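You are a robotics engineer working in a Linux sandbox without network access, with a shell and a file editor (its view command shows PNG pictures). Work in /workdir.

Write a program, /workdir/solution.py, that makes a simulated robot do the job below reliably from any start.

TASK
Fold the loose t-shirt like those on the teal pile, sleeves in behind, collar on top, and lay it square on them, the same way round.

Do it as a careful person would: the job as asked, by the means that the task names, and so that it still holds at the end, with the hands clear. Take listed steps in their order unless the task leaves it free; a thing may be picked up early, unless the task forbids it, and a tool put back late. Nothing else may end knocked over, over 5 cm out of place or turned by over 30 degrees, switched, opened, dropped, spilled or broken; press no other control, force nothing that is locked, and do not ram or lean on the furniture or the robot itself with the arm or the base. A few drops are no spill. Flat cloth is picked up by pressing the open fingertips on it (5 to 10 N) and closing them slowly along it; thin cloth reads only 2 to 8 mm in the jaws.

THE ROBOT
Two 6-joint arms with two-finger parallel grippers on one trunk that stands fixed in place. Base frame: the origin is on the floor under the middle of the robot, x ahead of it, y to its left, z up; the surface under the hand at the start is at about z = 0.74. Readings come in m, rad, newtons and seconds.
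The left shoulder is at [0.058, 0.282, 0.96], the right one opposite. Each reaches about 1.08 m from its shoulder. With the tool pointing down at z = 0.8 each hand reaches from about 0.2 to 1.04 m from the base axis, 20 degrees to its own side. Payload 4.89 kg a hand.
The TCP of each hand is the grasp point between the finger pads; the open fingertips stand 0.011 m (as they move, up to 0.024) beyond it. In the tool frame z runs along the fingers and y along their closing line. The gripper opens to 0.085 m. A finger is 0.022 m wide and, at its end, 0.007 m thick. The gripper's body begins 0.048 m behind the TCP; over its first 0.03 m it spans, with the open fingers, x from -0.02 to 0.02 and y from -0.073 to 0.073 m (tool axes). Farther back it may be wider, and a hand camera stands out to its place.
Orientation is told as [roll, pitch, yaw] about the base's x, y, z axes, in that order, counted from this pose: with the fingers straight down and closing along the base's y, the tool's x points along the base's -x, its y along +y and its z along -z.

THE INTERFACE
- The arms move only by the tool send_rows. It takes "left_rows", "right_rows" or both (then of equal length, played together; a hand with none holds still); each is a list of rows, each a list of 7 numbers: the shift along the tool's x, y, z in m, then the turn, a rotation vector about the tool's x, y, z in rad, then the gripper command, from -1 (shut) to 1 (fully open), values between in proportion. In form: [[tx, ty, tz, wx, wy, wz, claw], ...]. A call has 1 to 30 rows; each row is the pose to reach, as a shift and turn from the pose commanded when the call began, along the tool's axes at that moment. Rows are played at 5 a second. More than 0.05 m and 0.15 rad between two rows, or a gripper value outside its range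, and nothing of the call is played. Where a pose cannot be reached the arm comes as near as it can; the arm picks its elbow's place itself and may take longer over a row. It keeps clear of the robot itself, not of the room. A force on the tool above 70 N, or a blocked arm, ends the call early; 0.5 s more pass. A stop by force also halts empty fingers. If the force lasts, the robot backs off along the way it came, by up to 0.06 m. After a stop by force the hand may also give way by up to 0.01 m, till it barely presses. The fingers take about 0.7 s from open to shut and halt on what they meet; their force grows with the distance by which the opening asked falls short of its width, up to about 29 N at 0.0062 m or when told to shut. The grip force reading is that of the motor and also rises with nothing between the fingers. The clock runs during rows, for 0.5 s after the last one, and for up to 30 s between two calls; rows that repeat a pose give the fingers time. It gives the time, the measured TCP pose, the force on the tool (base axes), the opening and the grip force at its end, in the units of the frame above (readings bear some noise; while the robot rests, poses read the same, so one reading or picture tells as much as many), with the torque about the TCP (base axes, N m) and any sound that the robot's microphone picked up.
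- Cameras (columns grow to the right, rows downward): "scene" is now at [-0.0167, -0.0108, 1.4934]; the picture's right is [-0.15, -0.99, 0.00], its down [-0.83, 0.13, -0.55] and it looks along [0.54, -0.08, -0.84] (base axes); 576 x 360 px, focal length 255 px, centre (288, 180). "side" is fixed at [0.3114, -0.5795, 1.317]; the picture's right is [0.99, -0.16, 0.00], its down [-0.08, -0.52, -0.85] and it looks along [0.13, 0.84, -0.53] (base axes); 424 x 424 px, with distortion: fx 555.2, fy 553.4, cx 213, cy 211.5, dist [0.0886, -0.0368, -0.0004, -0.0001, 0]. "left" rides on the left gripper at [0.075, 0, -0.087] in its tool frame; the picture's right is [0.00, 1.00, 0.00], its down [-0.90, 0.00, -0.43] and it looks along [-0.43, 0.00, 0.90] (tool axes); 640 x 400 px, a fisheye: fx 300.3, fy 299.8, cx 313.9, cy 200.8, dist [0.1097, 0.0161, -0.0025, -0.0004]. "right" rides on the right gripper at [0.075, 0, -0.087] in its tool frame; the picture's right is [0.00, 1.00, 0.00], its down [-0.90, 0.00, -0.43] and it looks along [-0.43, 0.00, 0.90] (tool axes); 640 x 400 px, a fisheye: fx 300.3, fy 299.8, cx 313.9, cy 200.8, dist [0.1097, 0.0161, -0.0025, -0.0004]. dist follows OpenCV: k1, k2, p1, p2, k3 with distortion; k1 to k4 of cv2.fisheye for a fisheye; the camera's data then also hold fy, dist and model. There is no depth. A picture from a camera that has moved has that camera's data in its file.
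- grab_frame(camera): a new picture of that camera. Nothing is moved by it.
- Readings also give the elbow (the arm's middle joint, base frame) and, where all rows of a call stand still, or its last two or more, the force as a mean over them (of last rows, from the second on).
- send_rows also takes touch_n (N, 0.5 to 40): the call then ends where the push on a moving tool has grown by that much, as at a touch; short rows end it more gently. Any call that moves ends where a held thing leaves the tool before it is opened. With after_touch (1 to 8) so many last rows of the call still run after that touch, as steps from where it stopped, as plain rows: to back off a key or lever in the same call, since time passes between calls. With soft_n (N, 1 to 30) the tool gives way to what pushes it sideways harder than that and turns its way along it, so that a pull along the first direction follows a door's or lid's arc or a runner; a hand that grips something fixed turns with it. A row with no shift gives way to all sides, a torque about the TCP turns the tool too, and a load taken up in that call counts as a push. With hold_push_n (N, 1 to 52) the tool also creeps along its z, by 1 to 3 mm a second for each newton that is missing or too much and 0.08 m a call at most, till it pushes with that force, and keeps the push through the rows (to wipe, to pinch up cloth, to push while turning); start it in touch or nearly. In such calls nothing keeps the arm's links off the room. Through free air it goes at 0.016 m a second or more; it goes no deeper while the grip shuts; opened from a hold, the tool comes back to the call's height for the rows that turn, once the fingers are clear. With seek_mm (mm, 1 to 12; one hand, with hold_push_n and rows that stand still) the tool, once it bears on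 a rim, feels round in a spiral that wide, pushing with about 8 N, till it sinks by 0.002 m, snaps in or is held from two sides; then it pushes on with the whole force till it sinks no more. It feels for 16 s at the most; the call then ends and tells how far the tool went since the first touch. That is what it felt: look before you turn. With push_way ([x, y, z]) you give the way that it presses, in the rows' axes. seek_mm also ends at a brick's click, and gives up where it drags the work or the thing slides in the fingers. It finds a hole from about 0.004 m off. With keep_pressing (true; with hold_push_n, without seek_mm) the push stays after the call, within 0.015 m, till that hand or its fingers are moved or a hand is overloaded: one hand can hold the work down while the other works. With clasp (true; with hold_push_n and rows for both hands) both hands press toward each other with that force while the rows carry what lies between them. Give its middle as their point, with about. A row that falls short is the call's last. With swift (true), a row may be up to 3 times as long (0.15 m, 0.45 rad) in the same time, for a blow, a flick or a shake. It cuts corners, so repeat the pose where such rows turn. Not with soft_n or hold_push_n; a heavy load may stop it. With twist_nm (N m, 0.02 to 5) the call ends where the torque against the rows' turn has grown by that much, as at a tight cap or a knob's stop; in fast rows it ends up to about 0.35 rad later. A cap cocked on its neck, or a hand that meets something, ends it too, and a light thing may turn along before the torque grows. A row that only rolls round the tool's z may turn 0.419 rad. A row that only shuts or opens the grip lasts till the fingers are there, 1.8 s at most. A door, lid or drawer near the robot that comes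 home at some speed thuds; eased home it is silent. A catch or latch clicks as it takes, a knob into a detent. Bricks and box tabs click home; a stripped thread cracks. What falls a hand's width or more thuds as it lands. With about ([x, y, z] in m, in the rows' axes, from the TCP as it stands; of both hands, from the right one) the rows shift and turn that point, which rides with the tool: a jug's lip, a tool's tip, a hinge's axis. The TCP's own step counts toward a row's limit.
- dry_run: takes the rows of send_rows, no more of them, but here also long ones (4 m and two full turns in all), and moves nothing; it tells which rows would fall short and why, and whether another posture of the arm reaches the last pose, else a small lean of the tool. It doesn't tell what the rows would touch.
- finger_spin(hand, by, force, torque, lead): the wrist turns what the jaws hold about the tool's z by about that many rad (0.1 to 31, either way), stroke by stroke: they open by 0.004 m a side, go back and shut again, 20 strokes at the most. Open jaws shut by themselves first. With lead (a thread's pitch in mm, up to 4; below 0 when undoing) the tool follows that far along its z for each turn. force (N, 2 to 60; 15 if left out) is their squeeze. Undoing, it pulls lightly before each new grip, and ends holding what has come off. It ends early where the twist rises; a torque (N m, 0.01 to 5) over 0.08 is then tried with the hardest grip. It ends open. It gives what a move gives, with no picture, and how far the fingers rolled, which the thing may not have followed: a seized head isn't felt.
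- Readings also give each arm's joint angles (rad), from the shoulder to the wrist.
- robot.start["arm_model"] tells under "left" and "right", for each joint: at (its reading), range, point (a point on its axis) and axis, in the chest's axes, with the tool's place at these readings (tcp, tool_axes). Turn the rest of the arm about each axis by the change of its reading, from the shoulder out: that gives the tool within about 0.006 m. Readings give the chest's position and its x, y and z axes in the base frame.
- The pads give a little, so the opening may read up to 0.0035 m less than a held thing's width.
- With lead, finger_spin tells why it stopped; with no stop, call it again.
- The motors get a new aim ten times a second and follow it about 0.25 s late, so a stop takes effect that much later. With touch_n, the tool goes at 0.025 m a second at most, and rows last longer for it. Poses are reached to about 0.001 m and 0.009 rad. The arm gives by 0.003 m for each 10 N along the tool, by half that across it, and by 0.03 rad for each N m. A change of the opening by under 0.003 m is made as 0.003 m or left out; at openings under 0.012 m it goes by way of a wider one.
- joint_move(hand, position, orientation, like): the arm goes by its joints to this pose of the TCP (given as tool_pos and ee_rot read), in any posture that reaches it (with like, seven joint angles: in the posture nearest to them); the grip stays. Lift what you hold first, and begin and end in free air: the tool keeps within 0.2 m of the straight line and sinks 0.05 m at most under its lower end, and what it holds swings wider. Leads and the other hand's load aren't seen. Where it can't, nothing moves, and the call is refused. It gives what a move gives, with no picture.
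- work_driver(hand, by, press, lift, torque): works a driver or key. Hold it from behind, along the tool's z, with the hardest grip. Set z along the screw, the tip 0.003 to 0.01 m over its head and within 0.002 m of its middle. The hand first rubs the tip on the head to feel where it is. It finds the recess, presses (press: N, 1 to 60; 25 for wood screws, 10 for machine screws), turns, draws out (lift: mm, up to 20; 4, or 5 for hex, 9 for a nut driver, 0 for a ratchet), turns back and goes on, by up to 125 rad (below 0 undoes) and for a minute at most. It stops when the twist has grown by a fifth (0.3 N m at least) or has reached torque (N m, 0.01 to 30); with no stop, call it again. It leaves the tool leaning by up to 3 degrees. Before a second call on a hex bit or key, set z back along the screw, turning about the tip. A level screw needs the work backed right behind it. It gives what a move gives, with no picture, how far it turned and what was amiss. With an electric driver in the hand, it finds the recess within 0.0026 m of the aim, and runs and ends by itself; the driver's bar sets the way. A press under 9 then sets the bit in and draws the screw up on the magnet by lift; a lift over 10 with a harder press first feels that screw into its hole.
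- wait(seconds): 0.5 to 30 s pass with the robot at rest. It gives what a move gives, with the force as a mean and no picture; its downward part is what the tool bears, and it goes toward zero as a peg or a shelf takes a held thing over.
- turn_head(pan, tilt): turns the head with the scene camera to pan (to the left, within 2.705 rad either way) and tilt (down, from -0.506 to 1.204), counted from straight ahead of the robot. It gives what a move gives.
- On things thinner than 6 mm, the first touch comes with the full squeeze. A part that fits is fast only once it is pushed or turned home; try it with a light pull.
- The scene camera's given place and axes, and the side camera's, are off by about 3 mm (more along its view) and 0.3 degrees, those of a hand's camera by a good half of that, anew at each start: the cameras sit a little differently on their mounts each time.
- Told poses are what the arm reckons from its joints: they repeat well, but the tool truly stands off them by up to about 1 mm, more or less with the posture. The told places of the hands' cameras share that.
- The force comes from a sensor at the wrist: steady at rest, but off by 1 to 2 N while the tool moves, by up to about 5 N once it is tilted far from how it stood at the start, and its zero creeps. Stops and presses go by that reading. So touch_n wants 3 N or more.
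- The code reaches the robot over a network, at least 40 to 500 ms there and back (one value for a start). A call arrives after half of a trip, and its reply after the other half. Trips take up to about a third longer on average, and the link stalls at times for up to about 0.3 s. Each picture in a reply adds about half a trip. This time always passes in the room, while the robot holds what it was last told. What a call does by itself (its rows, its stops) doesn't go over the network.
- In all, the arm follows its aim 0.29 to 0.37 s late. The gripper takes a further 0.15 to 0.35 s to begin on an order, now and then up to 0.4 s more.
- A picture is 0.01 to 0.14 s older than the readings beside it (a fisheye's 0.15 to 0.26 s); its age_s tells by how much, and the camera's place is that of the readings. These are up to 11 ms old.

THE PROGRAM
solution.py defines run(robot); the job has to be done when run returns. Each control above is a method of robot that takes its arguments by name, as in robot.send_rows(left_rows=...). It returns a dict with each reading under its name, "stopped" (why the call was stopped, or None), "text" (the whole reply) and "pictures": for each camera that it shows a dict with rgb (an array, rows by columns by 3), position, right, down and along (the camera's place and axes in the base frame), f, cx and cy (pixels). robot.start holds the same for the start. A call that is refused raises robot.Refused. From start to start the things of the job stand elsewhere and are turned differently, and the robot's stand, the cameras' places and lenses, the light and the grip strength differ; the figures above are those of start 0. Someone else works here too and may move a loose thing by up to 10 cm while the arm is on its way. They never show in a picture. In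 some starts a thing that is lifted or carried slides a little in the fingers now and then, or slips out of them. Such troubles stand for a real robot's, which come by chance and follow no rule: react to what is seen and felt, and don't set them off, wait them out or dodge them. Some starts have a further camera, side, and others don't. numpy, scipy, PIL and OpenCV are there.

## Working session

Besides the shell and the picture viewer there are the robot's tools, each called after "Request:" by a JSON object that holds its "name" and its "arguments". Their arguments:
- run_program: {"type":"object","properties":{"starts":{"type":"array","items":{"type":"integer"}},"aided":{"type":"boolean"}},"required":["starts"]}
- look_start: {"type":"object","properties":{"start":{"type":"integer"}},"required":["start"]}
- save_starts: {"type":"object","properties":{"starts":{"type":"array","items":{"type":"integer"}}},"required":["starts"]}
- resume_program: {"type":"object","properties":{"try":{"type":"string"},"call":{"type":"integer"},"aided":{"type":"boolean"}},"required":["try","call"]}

Start 0 reads:
time: 0.0
left_tool_pos: [0.6742, 0.278, 0.993]
left_ee_rot: [0.0, 0.0, 0.0]
left_ft_force: [0.0, 0.0, 0.0]
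left_wrist_torque: [0.0, 0.0, 0.0]
left_grip_width: 0.0852
left_grip_force: 0.1
left_joint angles: [0.014, 0.346, 0.0, 1.548, 1.895, 1.571, 0.014]
left_elbow: [0.2041, 0.411, 1.3601]
right_tool_pos: [0.5406, -0.1465, 1.0459]
right_ee_rot: [0.0, 0.0, 0.002]
right_ft_force: [0.0, 0.0, 0.0]
right_wrist_torque: [0.0, 0.0, 0.0]
right_grip_width: 0.0852
right_grip_force: 0.1
right_joint angles: [0.272, 0.131, 0.0, 1.681, 1.812, 1.571, 0.271]
right_elbow: [0.1118, -0.398, 1.3809]
chest position: [-0.0003, -0.0002, 0.9599]
chest axes: [[1.0, 0.0, 0.0], [0.0, 1.0, 0.0], [0.0, 0.0, 1.0]]
head pan, tilt: [-0.154, 0.991]
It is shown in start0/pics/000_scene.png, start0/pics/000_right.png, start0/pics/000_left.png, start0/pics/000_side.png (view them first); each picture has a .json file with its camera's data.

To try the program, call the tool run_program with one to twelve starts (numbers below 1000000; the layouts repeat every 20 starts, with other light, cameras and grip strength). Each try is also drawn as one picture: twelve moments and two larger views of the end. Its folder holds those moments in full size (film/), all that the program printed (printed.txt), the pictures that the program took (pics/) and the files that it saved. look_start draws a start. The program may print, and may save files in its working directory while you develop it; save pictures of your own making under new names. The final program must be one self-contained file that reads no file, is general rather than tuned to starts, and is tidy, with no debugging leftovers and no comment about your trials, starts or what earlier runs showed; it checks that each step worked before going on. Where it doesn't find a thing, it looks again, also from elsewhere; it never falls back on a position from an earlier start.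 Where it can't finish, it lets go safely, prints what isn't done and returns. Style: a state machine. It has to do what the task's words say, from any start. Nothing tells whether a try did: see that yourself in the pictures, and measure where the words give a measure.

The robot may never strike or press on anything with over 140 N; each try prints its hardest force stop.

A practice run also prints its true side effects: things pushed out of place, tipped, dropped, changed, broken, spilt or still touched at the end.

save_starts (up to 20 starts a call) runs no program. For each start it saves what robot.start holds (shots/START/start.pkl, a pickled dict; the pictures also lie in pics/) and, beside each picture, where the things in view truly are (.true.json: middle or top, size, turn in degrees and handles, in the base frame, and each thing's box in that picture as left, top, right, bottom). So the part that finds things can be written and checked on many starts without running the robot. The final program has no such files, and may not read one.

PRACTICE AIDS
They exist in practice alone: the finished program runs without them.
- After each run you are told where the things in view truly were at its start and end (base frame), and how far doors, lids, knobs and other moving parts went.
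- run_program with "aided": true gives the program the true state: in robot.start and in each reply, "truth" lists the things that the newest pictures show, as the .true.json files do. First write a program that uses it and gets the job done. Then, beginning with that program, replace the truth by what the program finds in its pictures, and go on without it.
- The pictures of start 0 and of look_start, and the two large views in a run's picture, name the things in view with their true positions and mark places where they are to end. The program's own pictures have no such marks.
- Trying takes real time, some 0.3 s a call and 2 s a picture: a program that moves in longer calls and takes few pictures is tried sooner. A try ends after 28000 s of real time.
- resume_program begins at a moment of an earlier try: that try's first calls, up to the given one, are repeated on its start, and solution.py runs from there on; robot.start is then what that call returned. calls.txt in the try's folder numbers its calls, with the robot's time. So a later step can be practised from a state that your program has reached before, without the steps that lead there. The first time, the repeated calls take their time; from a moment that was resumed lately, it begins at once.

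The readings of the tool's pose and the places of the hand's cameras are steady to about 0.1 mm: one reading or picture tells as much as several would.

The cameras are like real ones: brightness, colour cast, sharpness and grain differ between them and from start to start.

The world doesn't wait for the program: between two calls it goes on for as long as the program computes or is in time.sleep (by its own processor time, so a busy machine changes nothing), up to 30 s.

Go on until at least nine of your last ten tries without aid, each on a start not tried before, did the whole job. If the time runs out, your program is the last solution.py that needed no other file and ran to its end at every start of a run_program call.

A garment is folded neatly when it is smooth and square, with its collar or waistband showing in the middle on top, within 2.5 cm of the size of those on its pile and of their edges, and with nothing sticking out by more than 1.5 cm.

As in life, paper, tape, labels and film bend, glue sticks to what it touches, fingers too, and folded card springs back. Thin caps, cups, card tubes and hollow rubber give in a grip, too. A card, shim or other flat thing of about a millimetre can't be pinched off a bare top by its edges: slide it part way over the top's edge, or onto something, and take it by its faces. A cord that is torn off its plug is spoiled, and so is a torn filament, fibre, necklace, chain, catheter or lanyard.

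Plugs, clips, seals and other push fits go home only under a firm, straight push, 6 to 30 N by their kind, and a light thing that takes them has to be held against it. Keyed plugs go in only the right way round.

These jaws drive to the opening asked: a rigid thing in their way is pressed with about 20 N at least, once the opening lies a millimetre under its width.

```bash
cd /workdir; ls -laR . | head -50; cat start0/pics/*.json; nproc; free -g; python3 -V; python3 -c "import cv2,scipy,numpy;print(cv2.__version__,scipy.__version__,numpy.__version__)"; pip list 2>/dev/null
```

```text
.:
total 16
drwxr-xr-x  4 agent agent 4096 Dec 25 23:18 .
drwxr-xr-x 22 root  root  4096 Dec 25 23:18 ..
drwxr-xr-x  2 agent agent 4096 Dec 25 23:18 pics
drwxr-xr-x  3 agent agent 4096 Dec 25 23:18 start0

./pics:
total 8
drwxr-xr-x 2 agent agent 4096 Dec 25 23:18 .
drwxr-xr-x 4 agent agent 4096 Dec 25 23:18 ..

./start0:
total 12
drwxr-xr-x 3 agent agent 4096 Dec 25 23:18 .
drwxr-xr-x 4 agent agent 4096 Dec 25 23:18 ..
drwxr-xr-x 2 agent agent 4096 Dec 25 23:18 pics

./start0/pics:
total 1164
drwxr-xr-x 2 agent agent   4096 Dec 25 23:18 .
drwxr-xr-x 3 agent agent   4096 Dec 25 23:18 ..
-rw-r--r-- 1 agent agent    274 Jan  1  1970 000_left.json
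-rw-r--r-- 1 agent agent 349392 Jan  1  1970 000_left.png
-rw-r--r-- 1 agent agent    271 Jan  1  1970 000_right.json
-rw-r--r-- 1 agent agent 285927 Jan  1  1970 000_right.png
-rw-r--r-- 1 agent agent    199 Jan  1  1970 000_scene.json
-rw-r--r-- 1 agent agent 273193 Jan  1  1970 000_scene.png
-rw-r--r-- 1 agent agent    276 Jan  1  1970 000_side.json
-rw-r--r-- 1 agent agent 252939 Jan  1  1970 000_side.png
{"position": [0.5987, 0.2777, 1.0818], "right": [-0.0003, 1.0, -0.0005], "down": [0.9024, 0.0005, 0.4309], "along": [0.4309, -0.0004, -0.9024], "f": 300.3, "cx": 313.9, "cy": 200.8, "fy": 299.8, "dist": [0.1097, 0.0161, -0.0025, -0.0004], "model": "fisheye", "age_s": 0.216}{"position": [0.4649, -0.1456, 1.1332], "right": [-0.0016, 1.0, 0.0002], "down": [0.9024, 0.0015, 0.431], "along": [0.431, 0.0009, -0.9024], "f": 300.3, "cx": 313.9, "cy": 200.8, "fy": 299.8, "dist": [0.1097, 0.0161, -0.0025, -0.0004], "model": "fisheye", "age_s": 0.173}{"position": [-0.0167, -0.0108, 1.4934], "right": [-0.1535, -0.9881, 0.0], "down": [-0.8271, 0.1285, -0.5472], "along": [0.5408, -0.084, -0.837], "f": 255.0, "cx": 288.0, "cy": 180.0, "age_s": 0.131}{"position": [0.3114, -0.5795, 1.317], "right": [0.9873, -0.1588, 0.0], "down": [-0.084, -0.5221, -0.8488], "along": [0.1348, 0.838, -0.5288], "f": 555.2, "cx": 213.0, "cy": 211.5, "fy": 553.4, "dist": [0.0886, -0.0368, -0.0004, -0.0001, 0], "model": "radial", "age_s": 0.125}2
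               total        used        free      shared  buff/cache   available
Mem:               3           0           3           0           0           3
Swap:              0           0           0
Python 3.13.15
4.12.0 1.16.1 2.3.5
```

View /workdir/start0/pics/000_scene.png

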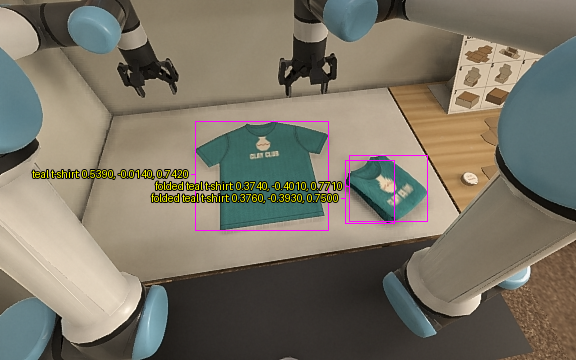

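View /workdir/start0/pics/000_right.png

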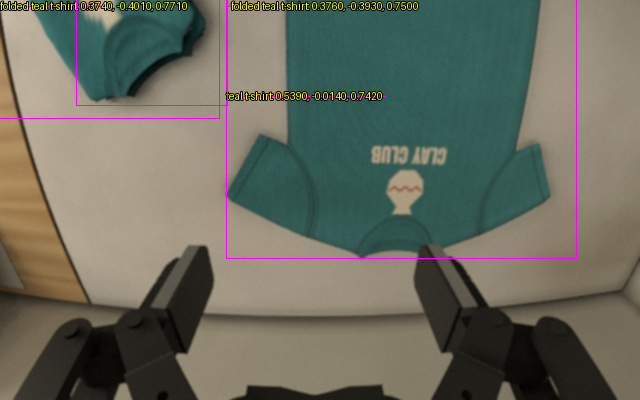

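View /workdir/start0/pics/000_left.png

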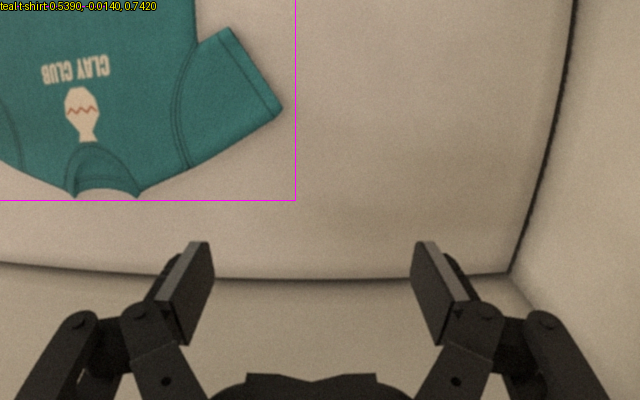

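View /workdir/start0/pics/000_side.png

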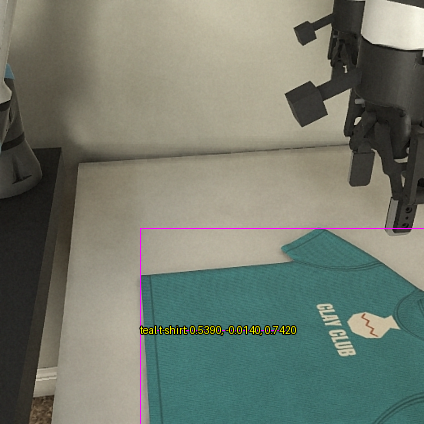

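Request:
{"name": "save_starts", "arguments": {"starts": [0,1,2,3,4,5,6,7,8,9,10,11,12,13,14,15,16,17,18,19]}}

```text
shots/0: start.pkl, pics/000_scene.true.json, pics/000_right.true.json, pics/000_left.true.json, pics/000_side.true.json
shots/1: start.pkl, pics/000_scene.true.json, pics/000_right.true.json, pics/000_left.true.json, pics/000_side.true.json
shots/2: start.pkl, pics/000_scene.true.json, pics/000_right.true.json, pics/000_left.true.json, pics/000_side.true.json
shots/3: start.pkl, pics/000_scene.true.json, pics/000_right.true.json, pics/000_left.true.json, pics/000_side.true.json
shots/4: start.pkl, pics/000_scene.true.json, pics/000_right.true.json, pics/000_left.true.json, pics/000_side.true.json
shots/5: start.pkl, pics/000_scene.true.json, pics/000_right.true.json, pics/000_left.true.json, pics/000_side.true.json
shots/6: start.pkl, pics/000_scene.true.json, pics/000_right.true.json, pics/000_left.true.json, pics/000_side.true.json
shots/7: start.pkl, pics/000_scene.true.json, pics/000_right.true.json, pics/000_left.true.json, pics/000_side.true.json
shots/8: start.pkl, pics/000_scene.true.json, pics/000_right.true.json, pics/000_left.true.json, pics/000_side.true.json
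shots/9: start.pkl, pics/000_scene.true.json, pics/000_right.true.json, pics/000_left.true.json, pics/000_side.true.json
shots/10: start.pkl, pics/000_scene.true.json, pics/000_right.true.json, pics/000_left.true.json, pics/000_side.true.json
shots/11: start.pkl, pics/000_scene.true.json, pics/000_right.true.json, pics/000_left.true.json, pics/000_side.true.json
shots/12: start.pkl, pics/000_scene.true.json, pics/000_right.true.json, pics/000_left.true.json, pics/000_side.true.json
shots/13: start.pkl, pics/000_scene.true.json, pics/000_right.true.json, pics/000_left.true.json, pics/000_side.true.json
shots/14: start.pkl, pics/000_scene.true.json, pics/000_right.true.json, pics/000_left.true.json, pics/000_side.true.json
shots/15: start.pkl, pics/000_scene.true.json, pics/000_right.true.json, pics/000_left.true.json, pics/000_side.true.json
shots/16: start.pkl, pics/000_scene.true.json, pics/000_right.true.json, pics/000_left.true.json, pics/000_side.true.json
shots/17: start.pkl, pics/000_scene.true.json, pics/000_right.true.json, pics/000_left.true.json, pics/000_side.true.json
shots/18: start.pkl, pics/000_scene.true.json, pics/000_right.true.json, pics/000_left.true.json, pics/000_side.true.json
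shots/19: start.pkl, pics/000_scene.true.json, pics/000_right.true.json, pics/000_left.true.json, pics/000_side.true.json
```

Request:
{"name": "look_start", "arguments": {"start": 1}}

```text
time: 0.0
left_tool_pos: [0.6, 0.264, 1.0258]
left_ee_rot: [0.0, 0.0, 0.0]
left_ft_force: [0.0, 0.0, 0.0]
left_wrist_torque: [0.0, 0.0, 0.0]
left_grip_width: 0.0852
left_grip_force: 0.1
left_joint angles: [0.04, 0.166, 0.0, 1.693, 1.861, 1.571, 0.04]
left_elbow: [0.13, 0.4099, 1.3791]
right_tool_pos: [0.5422, -0.1398, 1.002]
right_ee_rot: [0.0, 0.002, -0.002]
right_ft_force: [0.0, 0.0, 0.0]
right_wrist_torque: [0.0, 0.0, 0.0]
right_grip_width: 0.0852
right_grip_force: 0.2
right_joint angles: [0.284, 0.175, 0.0, 1.745, 1.918, 1.571, 0.286]
right_elbow: [0.1289, -0.3927, 1.3789]
chest position: [-0.0002, 0.0, 0.9601]
chest axes: [[1.0, 0.0, 0.0], [0.0, 1.0, 0.0], [0.0, 0.0, 1.0]]
head pan, tilt: [0.274, 1.019]
pictures: runs/002_start1/pics/000_scene.png, runs/002_start1/pics/000_right.png, runs/002_start1/pics/000_left.png, runs/002_start1/pics/000_side.png
```

```bash
cd /workdir; ls shots/0 shots/0/pics; cat shots/0/pics/000_scene.true.json; echo; python3 -c "
import pickle,json
s=pickle.load(open('shots/0/start.pkl','rb'))
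for k,v in s.items():
    if k=='pictures':
        for c,p in v.items(): print(c,{a:(b if a!='rgb' else b.shape) for a,b in p.items()})
    else: print(k,repr(v))
for i in range(20):
    print(i)
    for t in json.load(open(f'shots/{i}/pics/000_scene.true.json')): print('  ',t)
"
python3 -c "
import cv2,numpy as np
ims=[cv2.imread(f'shots/{i}/pics/000_scene.png') for i in range(20)]
print([i.shape for i in ims])
for i,im in enumerate(ims): cv2.putText(im,str(i),(5,25),0,0.9,(0,0,255),2)
for k in range(0,20,9):
    g=ims[k:k+9]
    while len(g)%3: g.append(g[0]*0)
    cv2.imwrite(f'pics/m{k}.png',np.vstack([np.hstack(g[j:j+3]) for j in range(0,len(g),3)]))
"
```

```text
shots/0:
pics
start.pkl

shots/0/pics:
000_left.json
000_left.png
000_left.true.json
000_right.json
000_right.png
000_right.true.json
000_scene.json
000_scene.png
000_scene.true.json
000_side.json
000_side.png
000_side.true.json
{"time_s": 0.0, "things": [{"name": "teal t-shirt", "centre": [0.539, -0.014, 0.742], "corners": [[0.309, 0.154, 0.742], [0.306, -0.179, 0.742], [0.652, -0.267, 0.743], [0.656, 0.237, 0.743]], "top_z": 0.748, "own_corners": [[0.309, 0.154, 0.742], [0.306, -0.179, 0.742], [0.652, -0.267, 0.743], [0.656, 0.237, 0.743]], "lies_open": 1.0, "neck": [0.742, -0.015, 0.742], "box": [195, 121, 328, 230]}, {"name": "folded teal t-shirt", "centre": [0.374, -0.401, 0.771], "size": [0.189, 0.229, 0.021], "yaw": -61.0, "tilt": 0, "foot_top_z": [0.761, 0.781], "box": [349, 155, 427, 221]}, {"name": "folded teal t-shirt", "centre": [0.376, -0.393, 0.75], "size": [0.189, 0.229, 0.021], "yaw": -63.0, "tilt": 0, "foot_top_z": [0.74, 0.761], "box": [345, 160, 394, 223]}]}
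stopped None
text 'time: 0.0\nleft_tool_pos: [0.6742, 0.278, 0.993]\nleft_ee_rot: [0.0, 0.0, 0.0]\nleft_ft_force: [0.0, 0.0, 0.0]\nleft_wrist_torque: [0.0, 0.0, 0.0]\nleft_grip_width: 0.0852\nleft_grip_force: 0.1\nleft_joint angles: [0.014, 0.346, 0.0, 1.548, 1.895, 1.571, 0.014]\nleft_elbow: [0.2041, 0.411, 1.3601]\nright_tool_pos: [0.5406, -0.1465, 1.0459]\nright_ee_rot: [0.0, 0.0, 0.002]\nright_ft_force: [0.0, 0.0, 0.0]\nright_wrist_torque: [0.0, 0.0, 0.0]\nright_grip_width: 0.0852\nright_grip_force: 0.1\nright_joint angles: [0.272, 0.131, 0.0, 1.681, 1.812, 1.571, 0.271]\nright_elbow: [0.1118, -0.398, 1.3809]\nchest position: [-0.0003, -0.0002, 0.9599]\nchest axes: [[1.0, 0.0, 0.0], [0.0, 1.0, 0.0], [0.0, 0.0, 1.0]]\nhead pan, tilt: [-0.154, 0.991]'
time 0.0
left_tool_pos [0.6742, 0.278, 0.993]
left_ee_rot [0.0, 0.0, 0.0]
left_ft_force [0.0, 0.0, 0.0]
left_wrist_torque [0.0, 0.0, 0.0]
left_grip_width 0.0852
left_grip_force 0.1
left_joint angles [0.014, 0.346, 0.0, 1.548, 1.895, 1.571, 0.014]
left_elbow [0.2041, 0.411, 1.3601]
right_tool_pos [0.5406, -0.1465, 1.0459]
right_ee_rot [0.0, 0.0, 0.002]
right_ft_force [0.0, 0.0, 0.0]
right_wrist_torque [0.0, 0.0, 0.0]
right_grip_width 0.0852
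right_grip_force 0.1
right_joint angles [0.272, 0.131, 0.0, 1.681, 1.812, 1.571, 0.271]
right_elbow [0.1118, -0.398, 1.3809]
chest position [-0.0003, -0.0002, 0.9599]
chest axes [[1.0, 0.0, 0.0], [0.0, 1.0, 0.0], [0.0, 0.0, 1.0]]
head pan, tilt [-0.154, 0.991]
scene {'position': array([-0.0167, -0.0108,  1.4934]), 'right': array([-0.1535, -0.9881,  0.    ]), 'down': array([-0.8271,  0.1285, -0.5472]), 'along': array([ 0.5408, -0.084 , -0.837 ]), 'f': 255.0, 'cx': 288.0, 'cy': 180.0, 'age_s': 0.131, 'rgb': (360, 576, 3)}
right {'position': array([ 0.4649, -0.1456,  1.1332]), 'right': array([-1.6e-03,  1.0e+00,  2.0e-04]), 'down': array([0.9024, 0.0015, 0.431 ]), 'along': array([ 4.310e-01,  9.000e-04, -9.024e-01]), 'f': 300.3, 'cx': 313.9, 'cy': 200.8, 'fy': 299.8, 'dist': array([ 0.1097,  0.0161, -0.0025, -0.0004]), 'model': 'fisheye', 'age_s': 0.173, 'rgb': (400, 640, 3)}
left {'position': array([0.5987, 0.2777, 1.0818]), 'right': array([-3.e-04,  1.e+00, -5.e-04]), 'down': array([9.024e-01, 5.000e-04, 4.309e-01]), 'along': array([ 4.309e-01, -4.000e-04, -9.024e-01]), 'f': 300.3, 'cx': 313.9, 'cy': 200.8, 'fy': 299.8, 'dist': array([ 0.1097,  0.0161, -0.0025, -0.0004]), 'model': 'fisheye', 'age_s': 0.216, 'rgb': (400, 640, 3)}
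side {'position': array([ 0.3114, -0.5795,  1.317 ]), 'right': array([ 0.9873, -0.1588,  0.    ]), 'down': array([-0.084 , -0.5221, -0.8488]), 'along': array([ 0.1348,  0.838 , -0.5288]), 'f': 555.2, 'cx': 213.0, 'cy': 211.5, 'fy': 553.4, 'dist': array([ 0.0886, -0.0368, -0.0004, -0.0001,  0.    ]), 'model': 'radial', 'age_s': 0.125, 'rgb': (424, 424, 3)}
arm_model {'left': {'at': [0.01309, 0.34645, 0.0, 1.54793, 1.89455, 1.57045, 0.01309], 'range': [[-2.96706, 2.96706], [-1.65806, 1.95477], [0.0, 0.0], [0.03491, 2.86234], [-1.15192, 4.76475], [-2.96706, 2.96706], [-3.05433, 3.05433]], 'point': [[0.06, 0.42, 0.0], [0.0582, 0.282, 0.0], [0.0582, 0.282, 0.0], [0.2042, 0.4111, 0.3998], [0.5758, 0.4062, 0.2751], [0.5742, 0.2792, 0.2751], [0.6742, 0.2779, 0.1751]], 'axis': [[0.0, 0.0, -1.0], [0.0131, 0.9999, 0.0], [0.0, 0.0, 0.0], [0.0131, 0.9999, 0.0], [-0.0131, -0.9999, 0.0], [0.9999, -0.0131, 0.0002], [-0.0002, 0.0003, 1.0]], 'slides': [False, False, False, False, False, False, False], 'tcp': [0.6742, 0.2779, 0.0331], 'tool_axes': [[-1.0, 0.0, -0.0002], [0.0, 1.0, -0.0003], [0.0002, -0.0003, -1.0]]}, 'right': {'at': [0.27262, 0.13125, 0.0, 1.68023, 1.81183, 1.57045, 0.27122], 'range': [[-2.96706, 2.96706], [-1.65806, 1.95477], [0.0, 0.0], [0.03491, 2.86234], [-1.15192, 4.76475], [-2.96706, 2.96706], [-3.05433, 3.05433]], 'point': [[0.06, -0.42, 0.0], [0.0229, -0.2871, 0.0], [0.0229, -0.2871, 0.0], [0.1117, -0.3983, 0.4213], [0.4784, -0.2958, 0.3279], [0.4442, -0.1735, 0.3279], [0.5405, -0.1465, 0.2279]], 'axis': [[0.0, 0.0, 1.0], [-0.2692, 0.9631, 0.0], [0.0, 0.0, 0.0], [-0.2692, 0.9631, 0.0], [0.2692, -0.9631, 0.0], [-0.9631, -0.2692, -0.0002], [0.0001, 0.0004, -1.0]], 'slides': [False, False, False, False, False, False, False], 'tcp': [0.5405, -0.1465, 0.0858], 'tool_axes':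 [[-1.0, -0.0012, -0.0001], [-0.0012, 1.0, 0.0004], [0.0001, 0.0004, -1.0]]}}
0
   time_s
   things
1
   time_s
   things
2
   time_s
   things
3
   time_s
   things
4
   time_s
   things
5
   time_s
   things
6
   time_s
   things
7
   time_s
   things
8
   time_s
   things
9
   time_s
   things
10
   time_s
   things
11
   time_s
   things
12
   time_s
   things
13
   time_s
   things
14
   time_s
   things
15
   time_s
   things
16
   time_s
   things
17
   time_s
   things
18
   time_s
   things
19
   time_s
   things
[(360, 576, 3), (360, 576, 3), (360, 576, 3), (360, 576, 3), (360, 576, 3), (360, 576, 3), (360, 576, 3), (360, 576, 3), (360, 576, 3), (360, 576, 3), (360, 576, 3), (360, 576, 3), (360, 576, 3), (360, 576, 3), (360, 576, 3), (360, 576, 3), (360, 576, 3), (360, 576, 3), (360, 576, 3), (360, 576, 3)]
```

```bash
cd /workdir; python3 -c "
import pickle,json
for i in range(20):
    s=pickle.load(open(f'shots/{i}/start.pkl','rb'))
    print(i, s['chest position'], s['head pan, tilt'], s['pictures']['scene']['f'], list(s['pictures']))
    for t in json.load(open(f'shots/{i}/pics/000_scene.true.json'))['things']:
        t.pop('box');t.pop('own_corners',0); print('  ',t)
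"
```

```text
0 [-0.0003, -0.0002, 0.9599] [-0.154, 0.991] 255.0 ['scene', 'right', 'left', 'side']
   {'name': 'teal t-shirt', 'centre': [0.539, -0.014, 0.742], 'corners': [[0.309, 0.154, 0.742], [0.306, -0.179, 0.742], [0.652, -0.267, 0.743], [0.656, 0.237, 0.743]], 'top_z': 0.748, 'lies_open': 1.0, 'neck': [0.742, -0.015, 0.742]}
   {'name': 'folded teal t-shirt', 'centre': [0.374, -0.401, 0.771], 'size': [0.189, 0.229, 0.021], 'yaw': -61.0, 'tilt': 0, 'foot_top_z': [0.761, 0.781]}
   {'name': 'folded teal t-shirt', 'centre': [0.376, -0.393, 0.75], 'size': [0.189, 0.229, 0.021], 'yaw': -63.0, 'tilt': 0, 'foot_top_z': [0.74, 0.761]}
1 [-0.0002, 0.0, 0.9601] [0.274, 1.019] 298.7 ['scene', 'right', 'left', 'side']
   {'name': 'teal t-shirt', 'centre': [0.506, 0.06, 0.742], 'corners': [[0.255, 0.195, 0.742], [0.298, -0.135, 0.742], [0.653, -0.175, 0.743], [0.587, 0.325, 0.743]], 'top_z': 0.75, 'lies_open': 1.0, 'neck': [0.707, 0.086, 0.742]}
   {'name': 'folded teal t-shirt', 'centre': [0.366, -0.332, 0.771], 'size': [0.189, 0.229, 0.021], 'yaw': -118.0, 'tilt': 0, 'foot_top_z': [0.761, 0.781]}
   {'name': 'folded teal t-shirt', 'centre': [0.374, -0.329, 0.75], 'size': [0.189, 0.229, 0.021], 'yaw': -120.0, 'tilt': 0, 'foot_top_z': [0.74, 0.761]}
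2 [0.0, -0.0, 0.9599] [0.298, 1.026] 243.8 ['scene', 'right', 'left', 'side']
   {'name': 'teal t-shirt', 'centre': [0.512, 0.069, 0.742], 'corners': [[0.251, 0.184, 0.742], [0.321, -0.142, 0.742], [0.676, -0.153, 0.743], [0.571, 0.34, 0.743]], 'top_z': 0.749, 'lies_open': 1.0, 'neck': [0.71, 0.112, 0.742]}
   {'name': 'folded teal t-shirt', 'centre': [0.492, -0.442, 0.771], 'size': [0.189, 0.229, 0.021], 'yaw': -99.0, 'tilt': 0, 'foot_top_z': [0.761, 0.781]}
   {'name': 'folded teal t-shirt', 'centre': [0.498, -0.437, 0.75], 'size': [0.189, 0.229, 0.021], 'yaw': -102.0, 'tilt': 0, 'foot_top_z': [0.74, 0.761]}
3 [0.0001, -0.0001, 0.9601] [0.173, 1.033] 216.1 ['scene', 'right', 'left', 'side']
   {'name': 'teal t-shirt', 'centre': [0.478, 0.013, 0.742], 'corners': [[0.23, 0.154, 0.742], [0.265, -0.177, 0.742], [0.619, -0.226, 0.743], [0.566, 0.276, 0.743]], 'top_z': 0.748, 'lies_open': 1.0, 'neck': [0.68, 0.034, 0.742]}
   {'name': 'folded teal t-shirt', 'centre': [0.484, -0.442, 0.771], 'size': [0.189, 0.229, 0.021], 'yaw': -70.0, 'tilt': 0, 'foot_top_z': [0.761, 0.781]}
   {'name': 'folded teal t-shirt', 'centre': [0.487, -0.434, 0.75], 'size': [0.189, 0.229, 0.021], 'yaw': -72.0, 'tilt': 0, 'foot_top_z': [0.74, 0.761]}
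4 [-0.0, 0.0001, 0.96] [0.262, 1.066] 257.8 ['scene', 'right', 'left', 'side']
   {'name': 'teal t-shirt', 'centre': [0.477, 0.009, 0.742], 'corners': [[0.213, 0.118, 0.742], [0.29, -0.206, 0.742], [0.647, -0.209, 0.743], [0.53, 0.281, 0.743]], 'top_z': 0.748, 'lies_open': 1.0, 'neck': [0.674, 0.056, 0.742]}
   {'name': 'folded teal t-shirt', 'centre': [0.385, -0.423, 0.771], 'size': [0.189, 0.229, 0.021], 'yaw': -79.0, 'tilt': 0, 'foot_top_z': [0.761, 0.781]}
5 [0.0, -0.0001, 0.96] [0.349, 1.025] 223.7 ['scene', 'right', 'left', 'side']
   {'name': 'teal t-shirt', 'centre': [0.497, 0.13, 0.742], 'corners': [[0.25, -0.013, 0.742], [0.585, -0.131, 0.743], [0.636, 0.37, 0.743], [0.283, 0.319, 0.742]], 'top_z': 0.749, 'lies_open': 1.0, 'neck': [0.699, 0.111, 0.742]}
   {'name': 'folded teal t-shirt', 'centre': [0.459, -0.355, 0.771], 'size': [0.189, 0.229, 0.021], 'yaw': -56.0, 'tilt': 0, 'foot_top_z': [0.761, 0.781]}
   {'name': 'folded teal t-shirt', 'centre': [0.461, -0.347, 0.75], 'size': [0.189, 0.229, 0.021], 'yaw': -59.0, 'tilt': 0, 'foot_top_z': [0.74, 0.761]}
6 [0.0002, -0.0001, 0.9603] [0.054, 1.004] 295.8 ['scene', 'right', 'left', 'side']
   {'name': 'teal t-shirt', 'centre': [0.501, 0.008, 0.742], 'corners': [[0.244, 0.131, 0.742], [0.302, -0.196, 0.742], [0.657, -0.22, 0.742], [0.57, 0.277, 0.743]], 'top_z': 0.748, 'lies_open': 1.0, 'neck': [0.701, 0.044, 0.742]}
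   {'name': 'folded teal t-shirt', 'centre': [0.353, -0.385, 0.771], 'size': [0.189, 0.229, 0.021], 'yaw': -112.0, 'tilt': 0, 'foot_top_z': [0.761, 0.781]}
   {'name': 'folded teal t-shirt', 'centre': [0.36, -0.382, 0.75], 'size': [0.189, 0.229, 0.021], 'yaw': -115.0, 'tilt': 0, 'foot_top_z': [0.74, 0.761]}
7 [0.0, -0.0001, 0.9601] [0.332, 0.967] 276.7 ['scene', 'right', 'left', 'side']
   {'name': 'teal t-shirt', 'centre': [0.54, 0.176, 0.742], 'corners': [[0.278, 0.29, 0.742], [0.349, -0.036, 0.742], [0.706, -0.046, 0.743], [0.598, 0.447, 0.743]], 'top_z': 0.748, 'lies_open': 1.0, 'neck': [0.738, 0.22, 0.742]}
   {'name': 'folded teal t-shirt', 'centre': [0.475, -0.292, 0.771], 'size': [0.189, 0.229, 0.021], 'yaw': -70.0, 'tilt': 0, 'foot_top_z': [0.761, 0.781]}
   {'name': 'folded teal t-shirt', 'centre': [0.478, -0.285, 0.75], 'size': [0.189, 0.229, 0.021], 'yaw': -72.0, 'tilt': 0, 'foot_top_z': [0.74, 0.761]}
8 [0.0, -0.0, 0.96] [0.11, 0.976] 226.0 ['scene', 'right', 'left', 'side']
   {'name': 'teal t-shirt', 'centre': [0.534, 0.049, 0.742], 'corners': [[0.277, 0.172, 0.742], [0.335, -0.155, 0.742], [0.691, -0.179, 0.743], [0.603, 0.318, 0.743]], 'top_z': 0.748, 'lies_open': 1.0, 'neck': [0.734, 0.085, 0.742]}
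   {'name': 'folded teal t-shirt', 'centre': [0.41, -0.376, 0.771], 'size': [0.189, 0.229, 0.021], 'yaw': -65.0, 'tilt': 0, 'foot_top_z': [0.761, 0.781]}
   {'name': 'folded teal t-shirt', 'centre': [0.413, -0.368, 0.75], 'size': [0.189, 0.229, 0.021], 'yaw': -67.0, 'tilt': 0, 'foot_top_z': [0.74, 0.761]}
9 [0.0, 0.0, 0.96] [-0.026, 1.005] 269.8 ['scene', 'right', 'left', 'side']
   {'name': 'teal t-shirt', 'centre': [0.511, -0.014, 0.742], 'corners': [[0.264, 0.128, 0.742], [0.298, -0.203, 0.742], [0.651, -0.254, 0.743], [0.6, 0.248, 0.743]], 'top_z': 0.748, 'lies_open': 1.0, 'neck': [0.713, 0.006, 0.742]}
   {'name': 'folded teal t-shirt', 'centre': [0.51, -0.387, 0.771], 'size': [0.189, 0.229, 0.021], 'yaw': -112.0, 'tilt': 0, 'foot_top_z': [0.761, 0.781]}
   {'name': 'folded teal t-shirt', 'centre': [0.518, -0.384, 0.75], 'size': [0.189, 0.229, 0.021], 'yaw': -115.0, 'tilt': 0, 'foot_top_z': [0.74, 0.761]}
10 [0.0, -0.0, 0.9599] [0.178, 1.004] 229.8 ['scene', 'right', 'left', 'side']
   {'name': 'teal t-shirt', 'centre': [0.512, 0.068, 0.742], 'corners': [[0.244, 0.163, 0.742], [0.338, -0.157, 0.742], [0.688, -0.142, 0.741], [0.552, 0.343, 0.742]], 'top_z': 0.751, 'lies_open': 1.0, 'neck': [0.706, 0.124, 0.742]}
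   {'name': 'folded teal t-shirt', 'centre': [0.392, -0.406, 0.771], 'size': [0.189, 0.229, 0.021], 'yaw': -54.0, 'tilt': 0, 'foot_top_z': [0.761, 0.781]}
   {'name': 'folded teal t-shirt', 'centre': [0.393, -0.398, 0.75], 'size': [0.189, 0.229, 0.021], 'yaw': -57.0, 'tilt': 0, 'foot_top_z': [0.74, 0.761]}
11 [0.0001, -0.0, 0.9601] [0.127, 1.014] 258.9 ['scene', 'right', 'left', 'side']
   {'name': 'teal t-shirt', 'centre': [0.508, 0.002, 0.742], 'corners': [[0.263, -0.144, 0.742], [0.601, -0.259, 0.743], [0.644, 0.244, 0.743], [0.291, 0.188, 0.742]], 'top_z': 0.748, 'lies_open': 1.0, 'neck': [0.71, -0.014, 0.742]}
   {'name': 'folded teal t-shirt', 'centre': [0.471, -0.422, 0.771], 'size': [0.189, 0.229, 0.021], 'yaw': -80.0, 'tilt': 0, 'foot_top_z': [0.761, 0.781]}
   {'name': 'folded teal t-shirt', 'centre': [0.476, -0.415, 0.75], 'size': [0.189, 0.229, 0.021], 'yaw': -82.0, 'tilt': 0, 'foot_top_z': [0.74, 0.761]}
12 [-0.0001, -0.0, 0.96] [-0.19, 1.023] 274.0 ['scene', 'right', 'left', 'side']
   {'name': 'teal t-shirt', 'centre': [0.514, -0.024, 0.742], 'corners': [[0.276, 0.133, 0.742], [0.29, -0.2, 0.742], [0.64, -0.271, 0.743], [0.614, 0.232, 0.741]], 'top_z': 0.75, 'lies_open': 1.0, 'neck': [0.717, -0.014, 0.742]}
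   {'name': 'folded teal t-shirt', 'centre': [0.365, -0.353, 0.771], 'size': [0.189, 0.229, 0.021], 'yaw': -62.0, 'tilt': 0, 'foot_top_z': [0.761, 0.781]}
   {'name': 'folded teal t-shirt', 'centre': [0.367, -0.345, 0.75], 'size': [0.189, 0.229, 0.021], 'yaw': -65.0, 'tilt': 0, 'foot_top_z': [0.74, 0.761]}
13 [-0.0001, -0.0, 0.9601] [0.353, 1.051] 262.0 ['scene', 'right', 'left', 'side']
   {'name': 'teal t-shirt', 'centre': [0.481, 0.11, 0.742], 'corners': [[0.24, -0.043, 0.742], [0.581, -0.149, 0.743], [0.611, 0.355, 0.743], [0.26, 0.29, 0.742]], 'top_z': 0.748, 'lies_open': 1.0, 'neck': [0.684, 0.098, 0.742]}
   {'name': 'folded teal t-shirt', 'centre': [0.522, -0.348, 0.771], 'size': [0.189, 0.229, 0.021], 'yaw': -72.0, 'tilt': 0, 'foot_top_z': [0.761, 0.781]}
   {'name': 'folded teal t-shirt', 'centre': [0.525, -0.341, 0.75], 'size': [0.189, 0.229, 0.021], 'yaw': -75.0, 'tilt': 0, 'foot_top_z': [0.74, 0.761]}
14 [-0.0001, -0.0001, 0.9601] [0.264, 0.997] 236.3 ['scene', 'right', 'left', 'side']
   {'name': 'teal t-shirt', 'centre': [0.524, 0.085, 0.742], 'corners': [[0.274, 0.222, 0.742], [0.315, -0.109, 0.742], [0.669, -0.152, 0.743], [0.607, 0.349, 0.743]], 'top_z': 0.748, 'lies_open': 1.0, 'neck': [0.725, 0.109, 0.742]}
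   {'name': 'folded teal t-shirt', 'centre': [0.409, -0.44, 0.771], 'size': [0.189, 0.229, 0.021], 'yaw': -110.0, 'tilt': 0, 'foot_top_z': [0.761, 0.781]}
   {'name': 'folded teal t-shirt', 'centre': [0.417, -0.436, 0.75], 'size': [0.189, 0.229, 0.021], 'yaw': -113.0, 'tilt': 0, 'foot_top_z': [0.74, 0.761]}
15 [0.0001, 0.0, 0.9602] [-0.106, 1.037] 230.4 ['scene', 'right', 'left', 'side']
   {'name': 'teal t-shirt', 'centre': [0.504, 0.043, 0.742], 'corners': [[0.266, 0.201, 0.742], [0.279, -0.132, 0.742], [0.628, -0.204, 0.743], [0.609, 0.3, 0.743]], 'top_z': 0.748, 'lies_open': 1.0, 'neck': [0.707, 0.051, 0.742]}
   {'name': 'folded teal t-shirt', 'centre': [0.562, -0.34, 0.771], 'size': [0.189, 0.229, 0.021], 'yaw': -61.0, 'tilt': 0, 'foot_top_z': [0.761, 0.781]}
   {'name': 'folded teal t-shirt', 'centre': [0.564, -0.332, 0.75], 'size': [0.189, 0.229, 0.021], 'yaw': -64.0, 'tilt': 0, 'foot_top_z': [0.74, 0.761]}
16 [-0.0002, -0.0001, 0.9601] [0.18, 0.967] 272.6 ['scene', 'right', 'left', 'side']
   {'name': 'teal t-shirt', 'centre': [0.545, 0.063, 0.742], 'corners': [[0.305, 0.217, 0.742], [0.323, -0.116, 0.742], [0.674, -0.182, 0.743], [0.646, 0.322, 0.743]], 'top_z': 0.748, 'lies_open': 1.0, 'neck': [0.748, 0.075, 0.742]}
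   {'name': 'folded teal t-shirt', 'centre': [0.516, -0.314, 0.771], 'size': [0.189, 0.229, 0.021], 'yaw': -105.0, 'tilt': 0, 'foot_top_z': [0.761, 0.781]}
   {'name': 'folded teal t-shirt', 'centre': [0.523, -0.31, 0.75], 'size': [0.189, 0.229, 0.021], 'yaw': -107.0, 'tilt': 0, 'foot_top_z': [0.74, 0.761]}
17 [0.0002, 0.0001, 0.9599] [0.04, 0.974] 255.0 ['scene', 'right', 'left', 'side']
   {'name': 'teal t-shirt', 'centre': [0.526, 0.066, 0.742], 'corners': [[0.291, 0.228, 0.742], [0.298, -0.105, 0.742], [0.646, -0.184, 0.743], [0.636, 0.321, 0.743]], 'top_z': 0.748, 'lies_open': 1.0, 'neck': [0.729, 0.07, 0.742]}
   {'name': 'folded teal t-shirt', 'centre': [0.364, -0.437, 0.771], 'size': [0.189, 0.229, 0.021], 'yaw': -119.0, 'tilt': 0, 'foot_top_z': [0.761, 0.781]}
   {'name': 'folded teal t-shirt', 'centre': [0.372, -0.434, 0.75], 'size': [0.189, 0.229, 0.021], 'yaw': -122.0, 'tilt': 0, 'foot_top_z': [0.74, 0.761]}
18 [0.0, 0.0, 0.9598] [0.276, 0.925] 221.7 ['scene', 'right', 'left', 'side']
   {'name': 'teal t-shirt', 'centre': [0.633, 0.099, 0.742], 'corners': [[0.381, 0.233, 0.742], [0.426, -0.097, 0.742], [0.781, -0.136, 0.743], [0.713, 0.365, 0.743]], 'top_z': 0.748, 'lies_open': 1.0, 'neck': [0.834, 0.126, 0.742]}
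   {'name': 'folded teal t-shirt', 'centre': [0.544, -0.336, 0.771], 'size': [0.189, 0.229, 0.021], 'yaw': -93.0, 'tilt': 0, 'foot_top_z': [0.761, 0.781]}
   {'name': 'folded teal t-shirt', 'centre': [0.55, -0.33, 0.75], 'size': [0.189, 0.229, 0.021], 'yaw': -96.0, 'tilt': 0, 'foot_top_z': [0.74, 0.761]}
19 [0.0, 0.0002, 0.96] [0.283, 1.051] 229.8 ['scene', 'right', 'left', 'side']
   {'name': 'teal t-shirt', 'centre': [0.457, 0.084, 0.742], 'corners': [[0.205, 0.217, 0.742], [0.251, -0.113, 0.742], [0.605, -0.15, 0.743], [0.535, 0.349, 0.743]], 'top_z': 0.748, 'lies_open': 1.0, 'neck': [0.658, 0.112, 0.742]}
   {'name': 'folded teal t-shirt', 'centre': [0.417, -0.356, 0.771], 'size': [0.189, 0.229, 0.021], 'yaw': -75.0, 'tilt': 0, 'foot_top_z': [0.761, 0.781]}
   {'name': 'folded teal t-shirt', 'centre': [0.421, -0.348, 0.75], 'size': [0.189, 0.229, 0.021], 'yaw': -77.0, 'tilt': 0, 'foot_top_z': [0.74, 0.761]}
```

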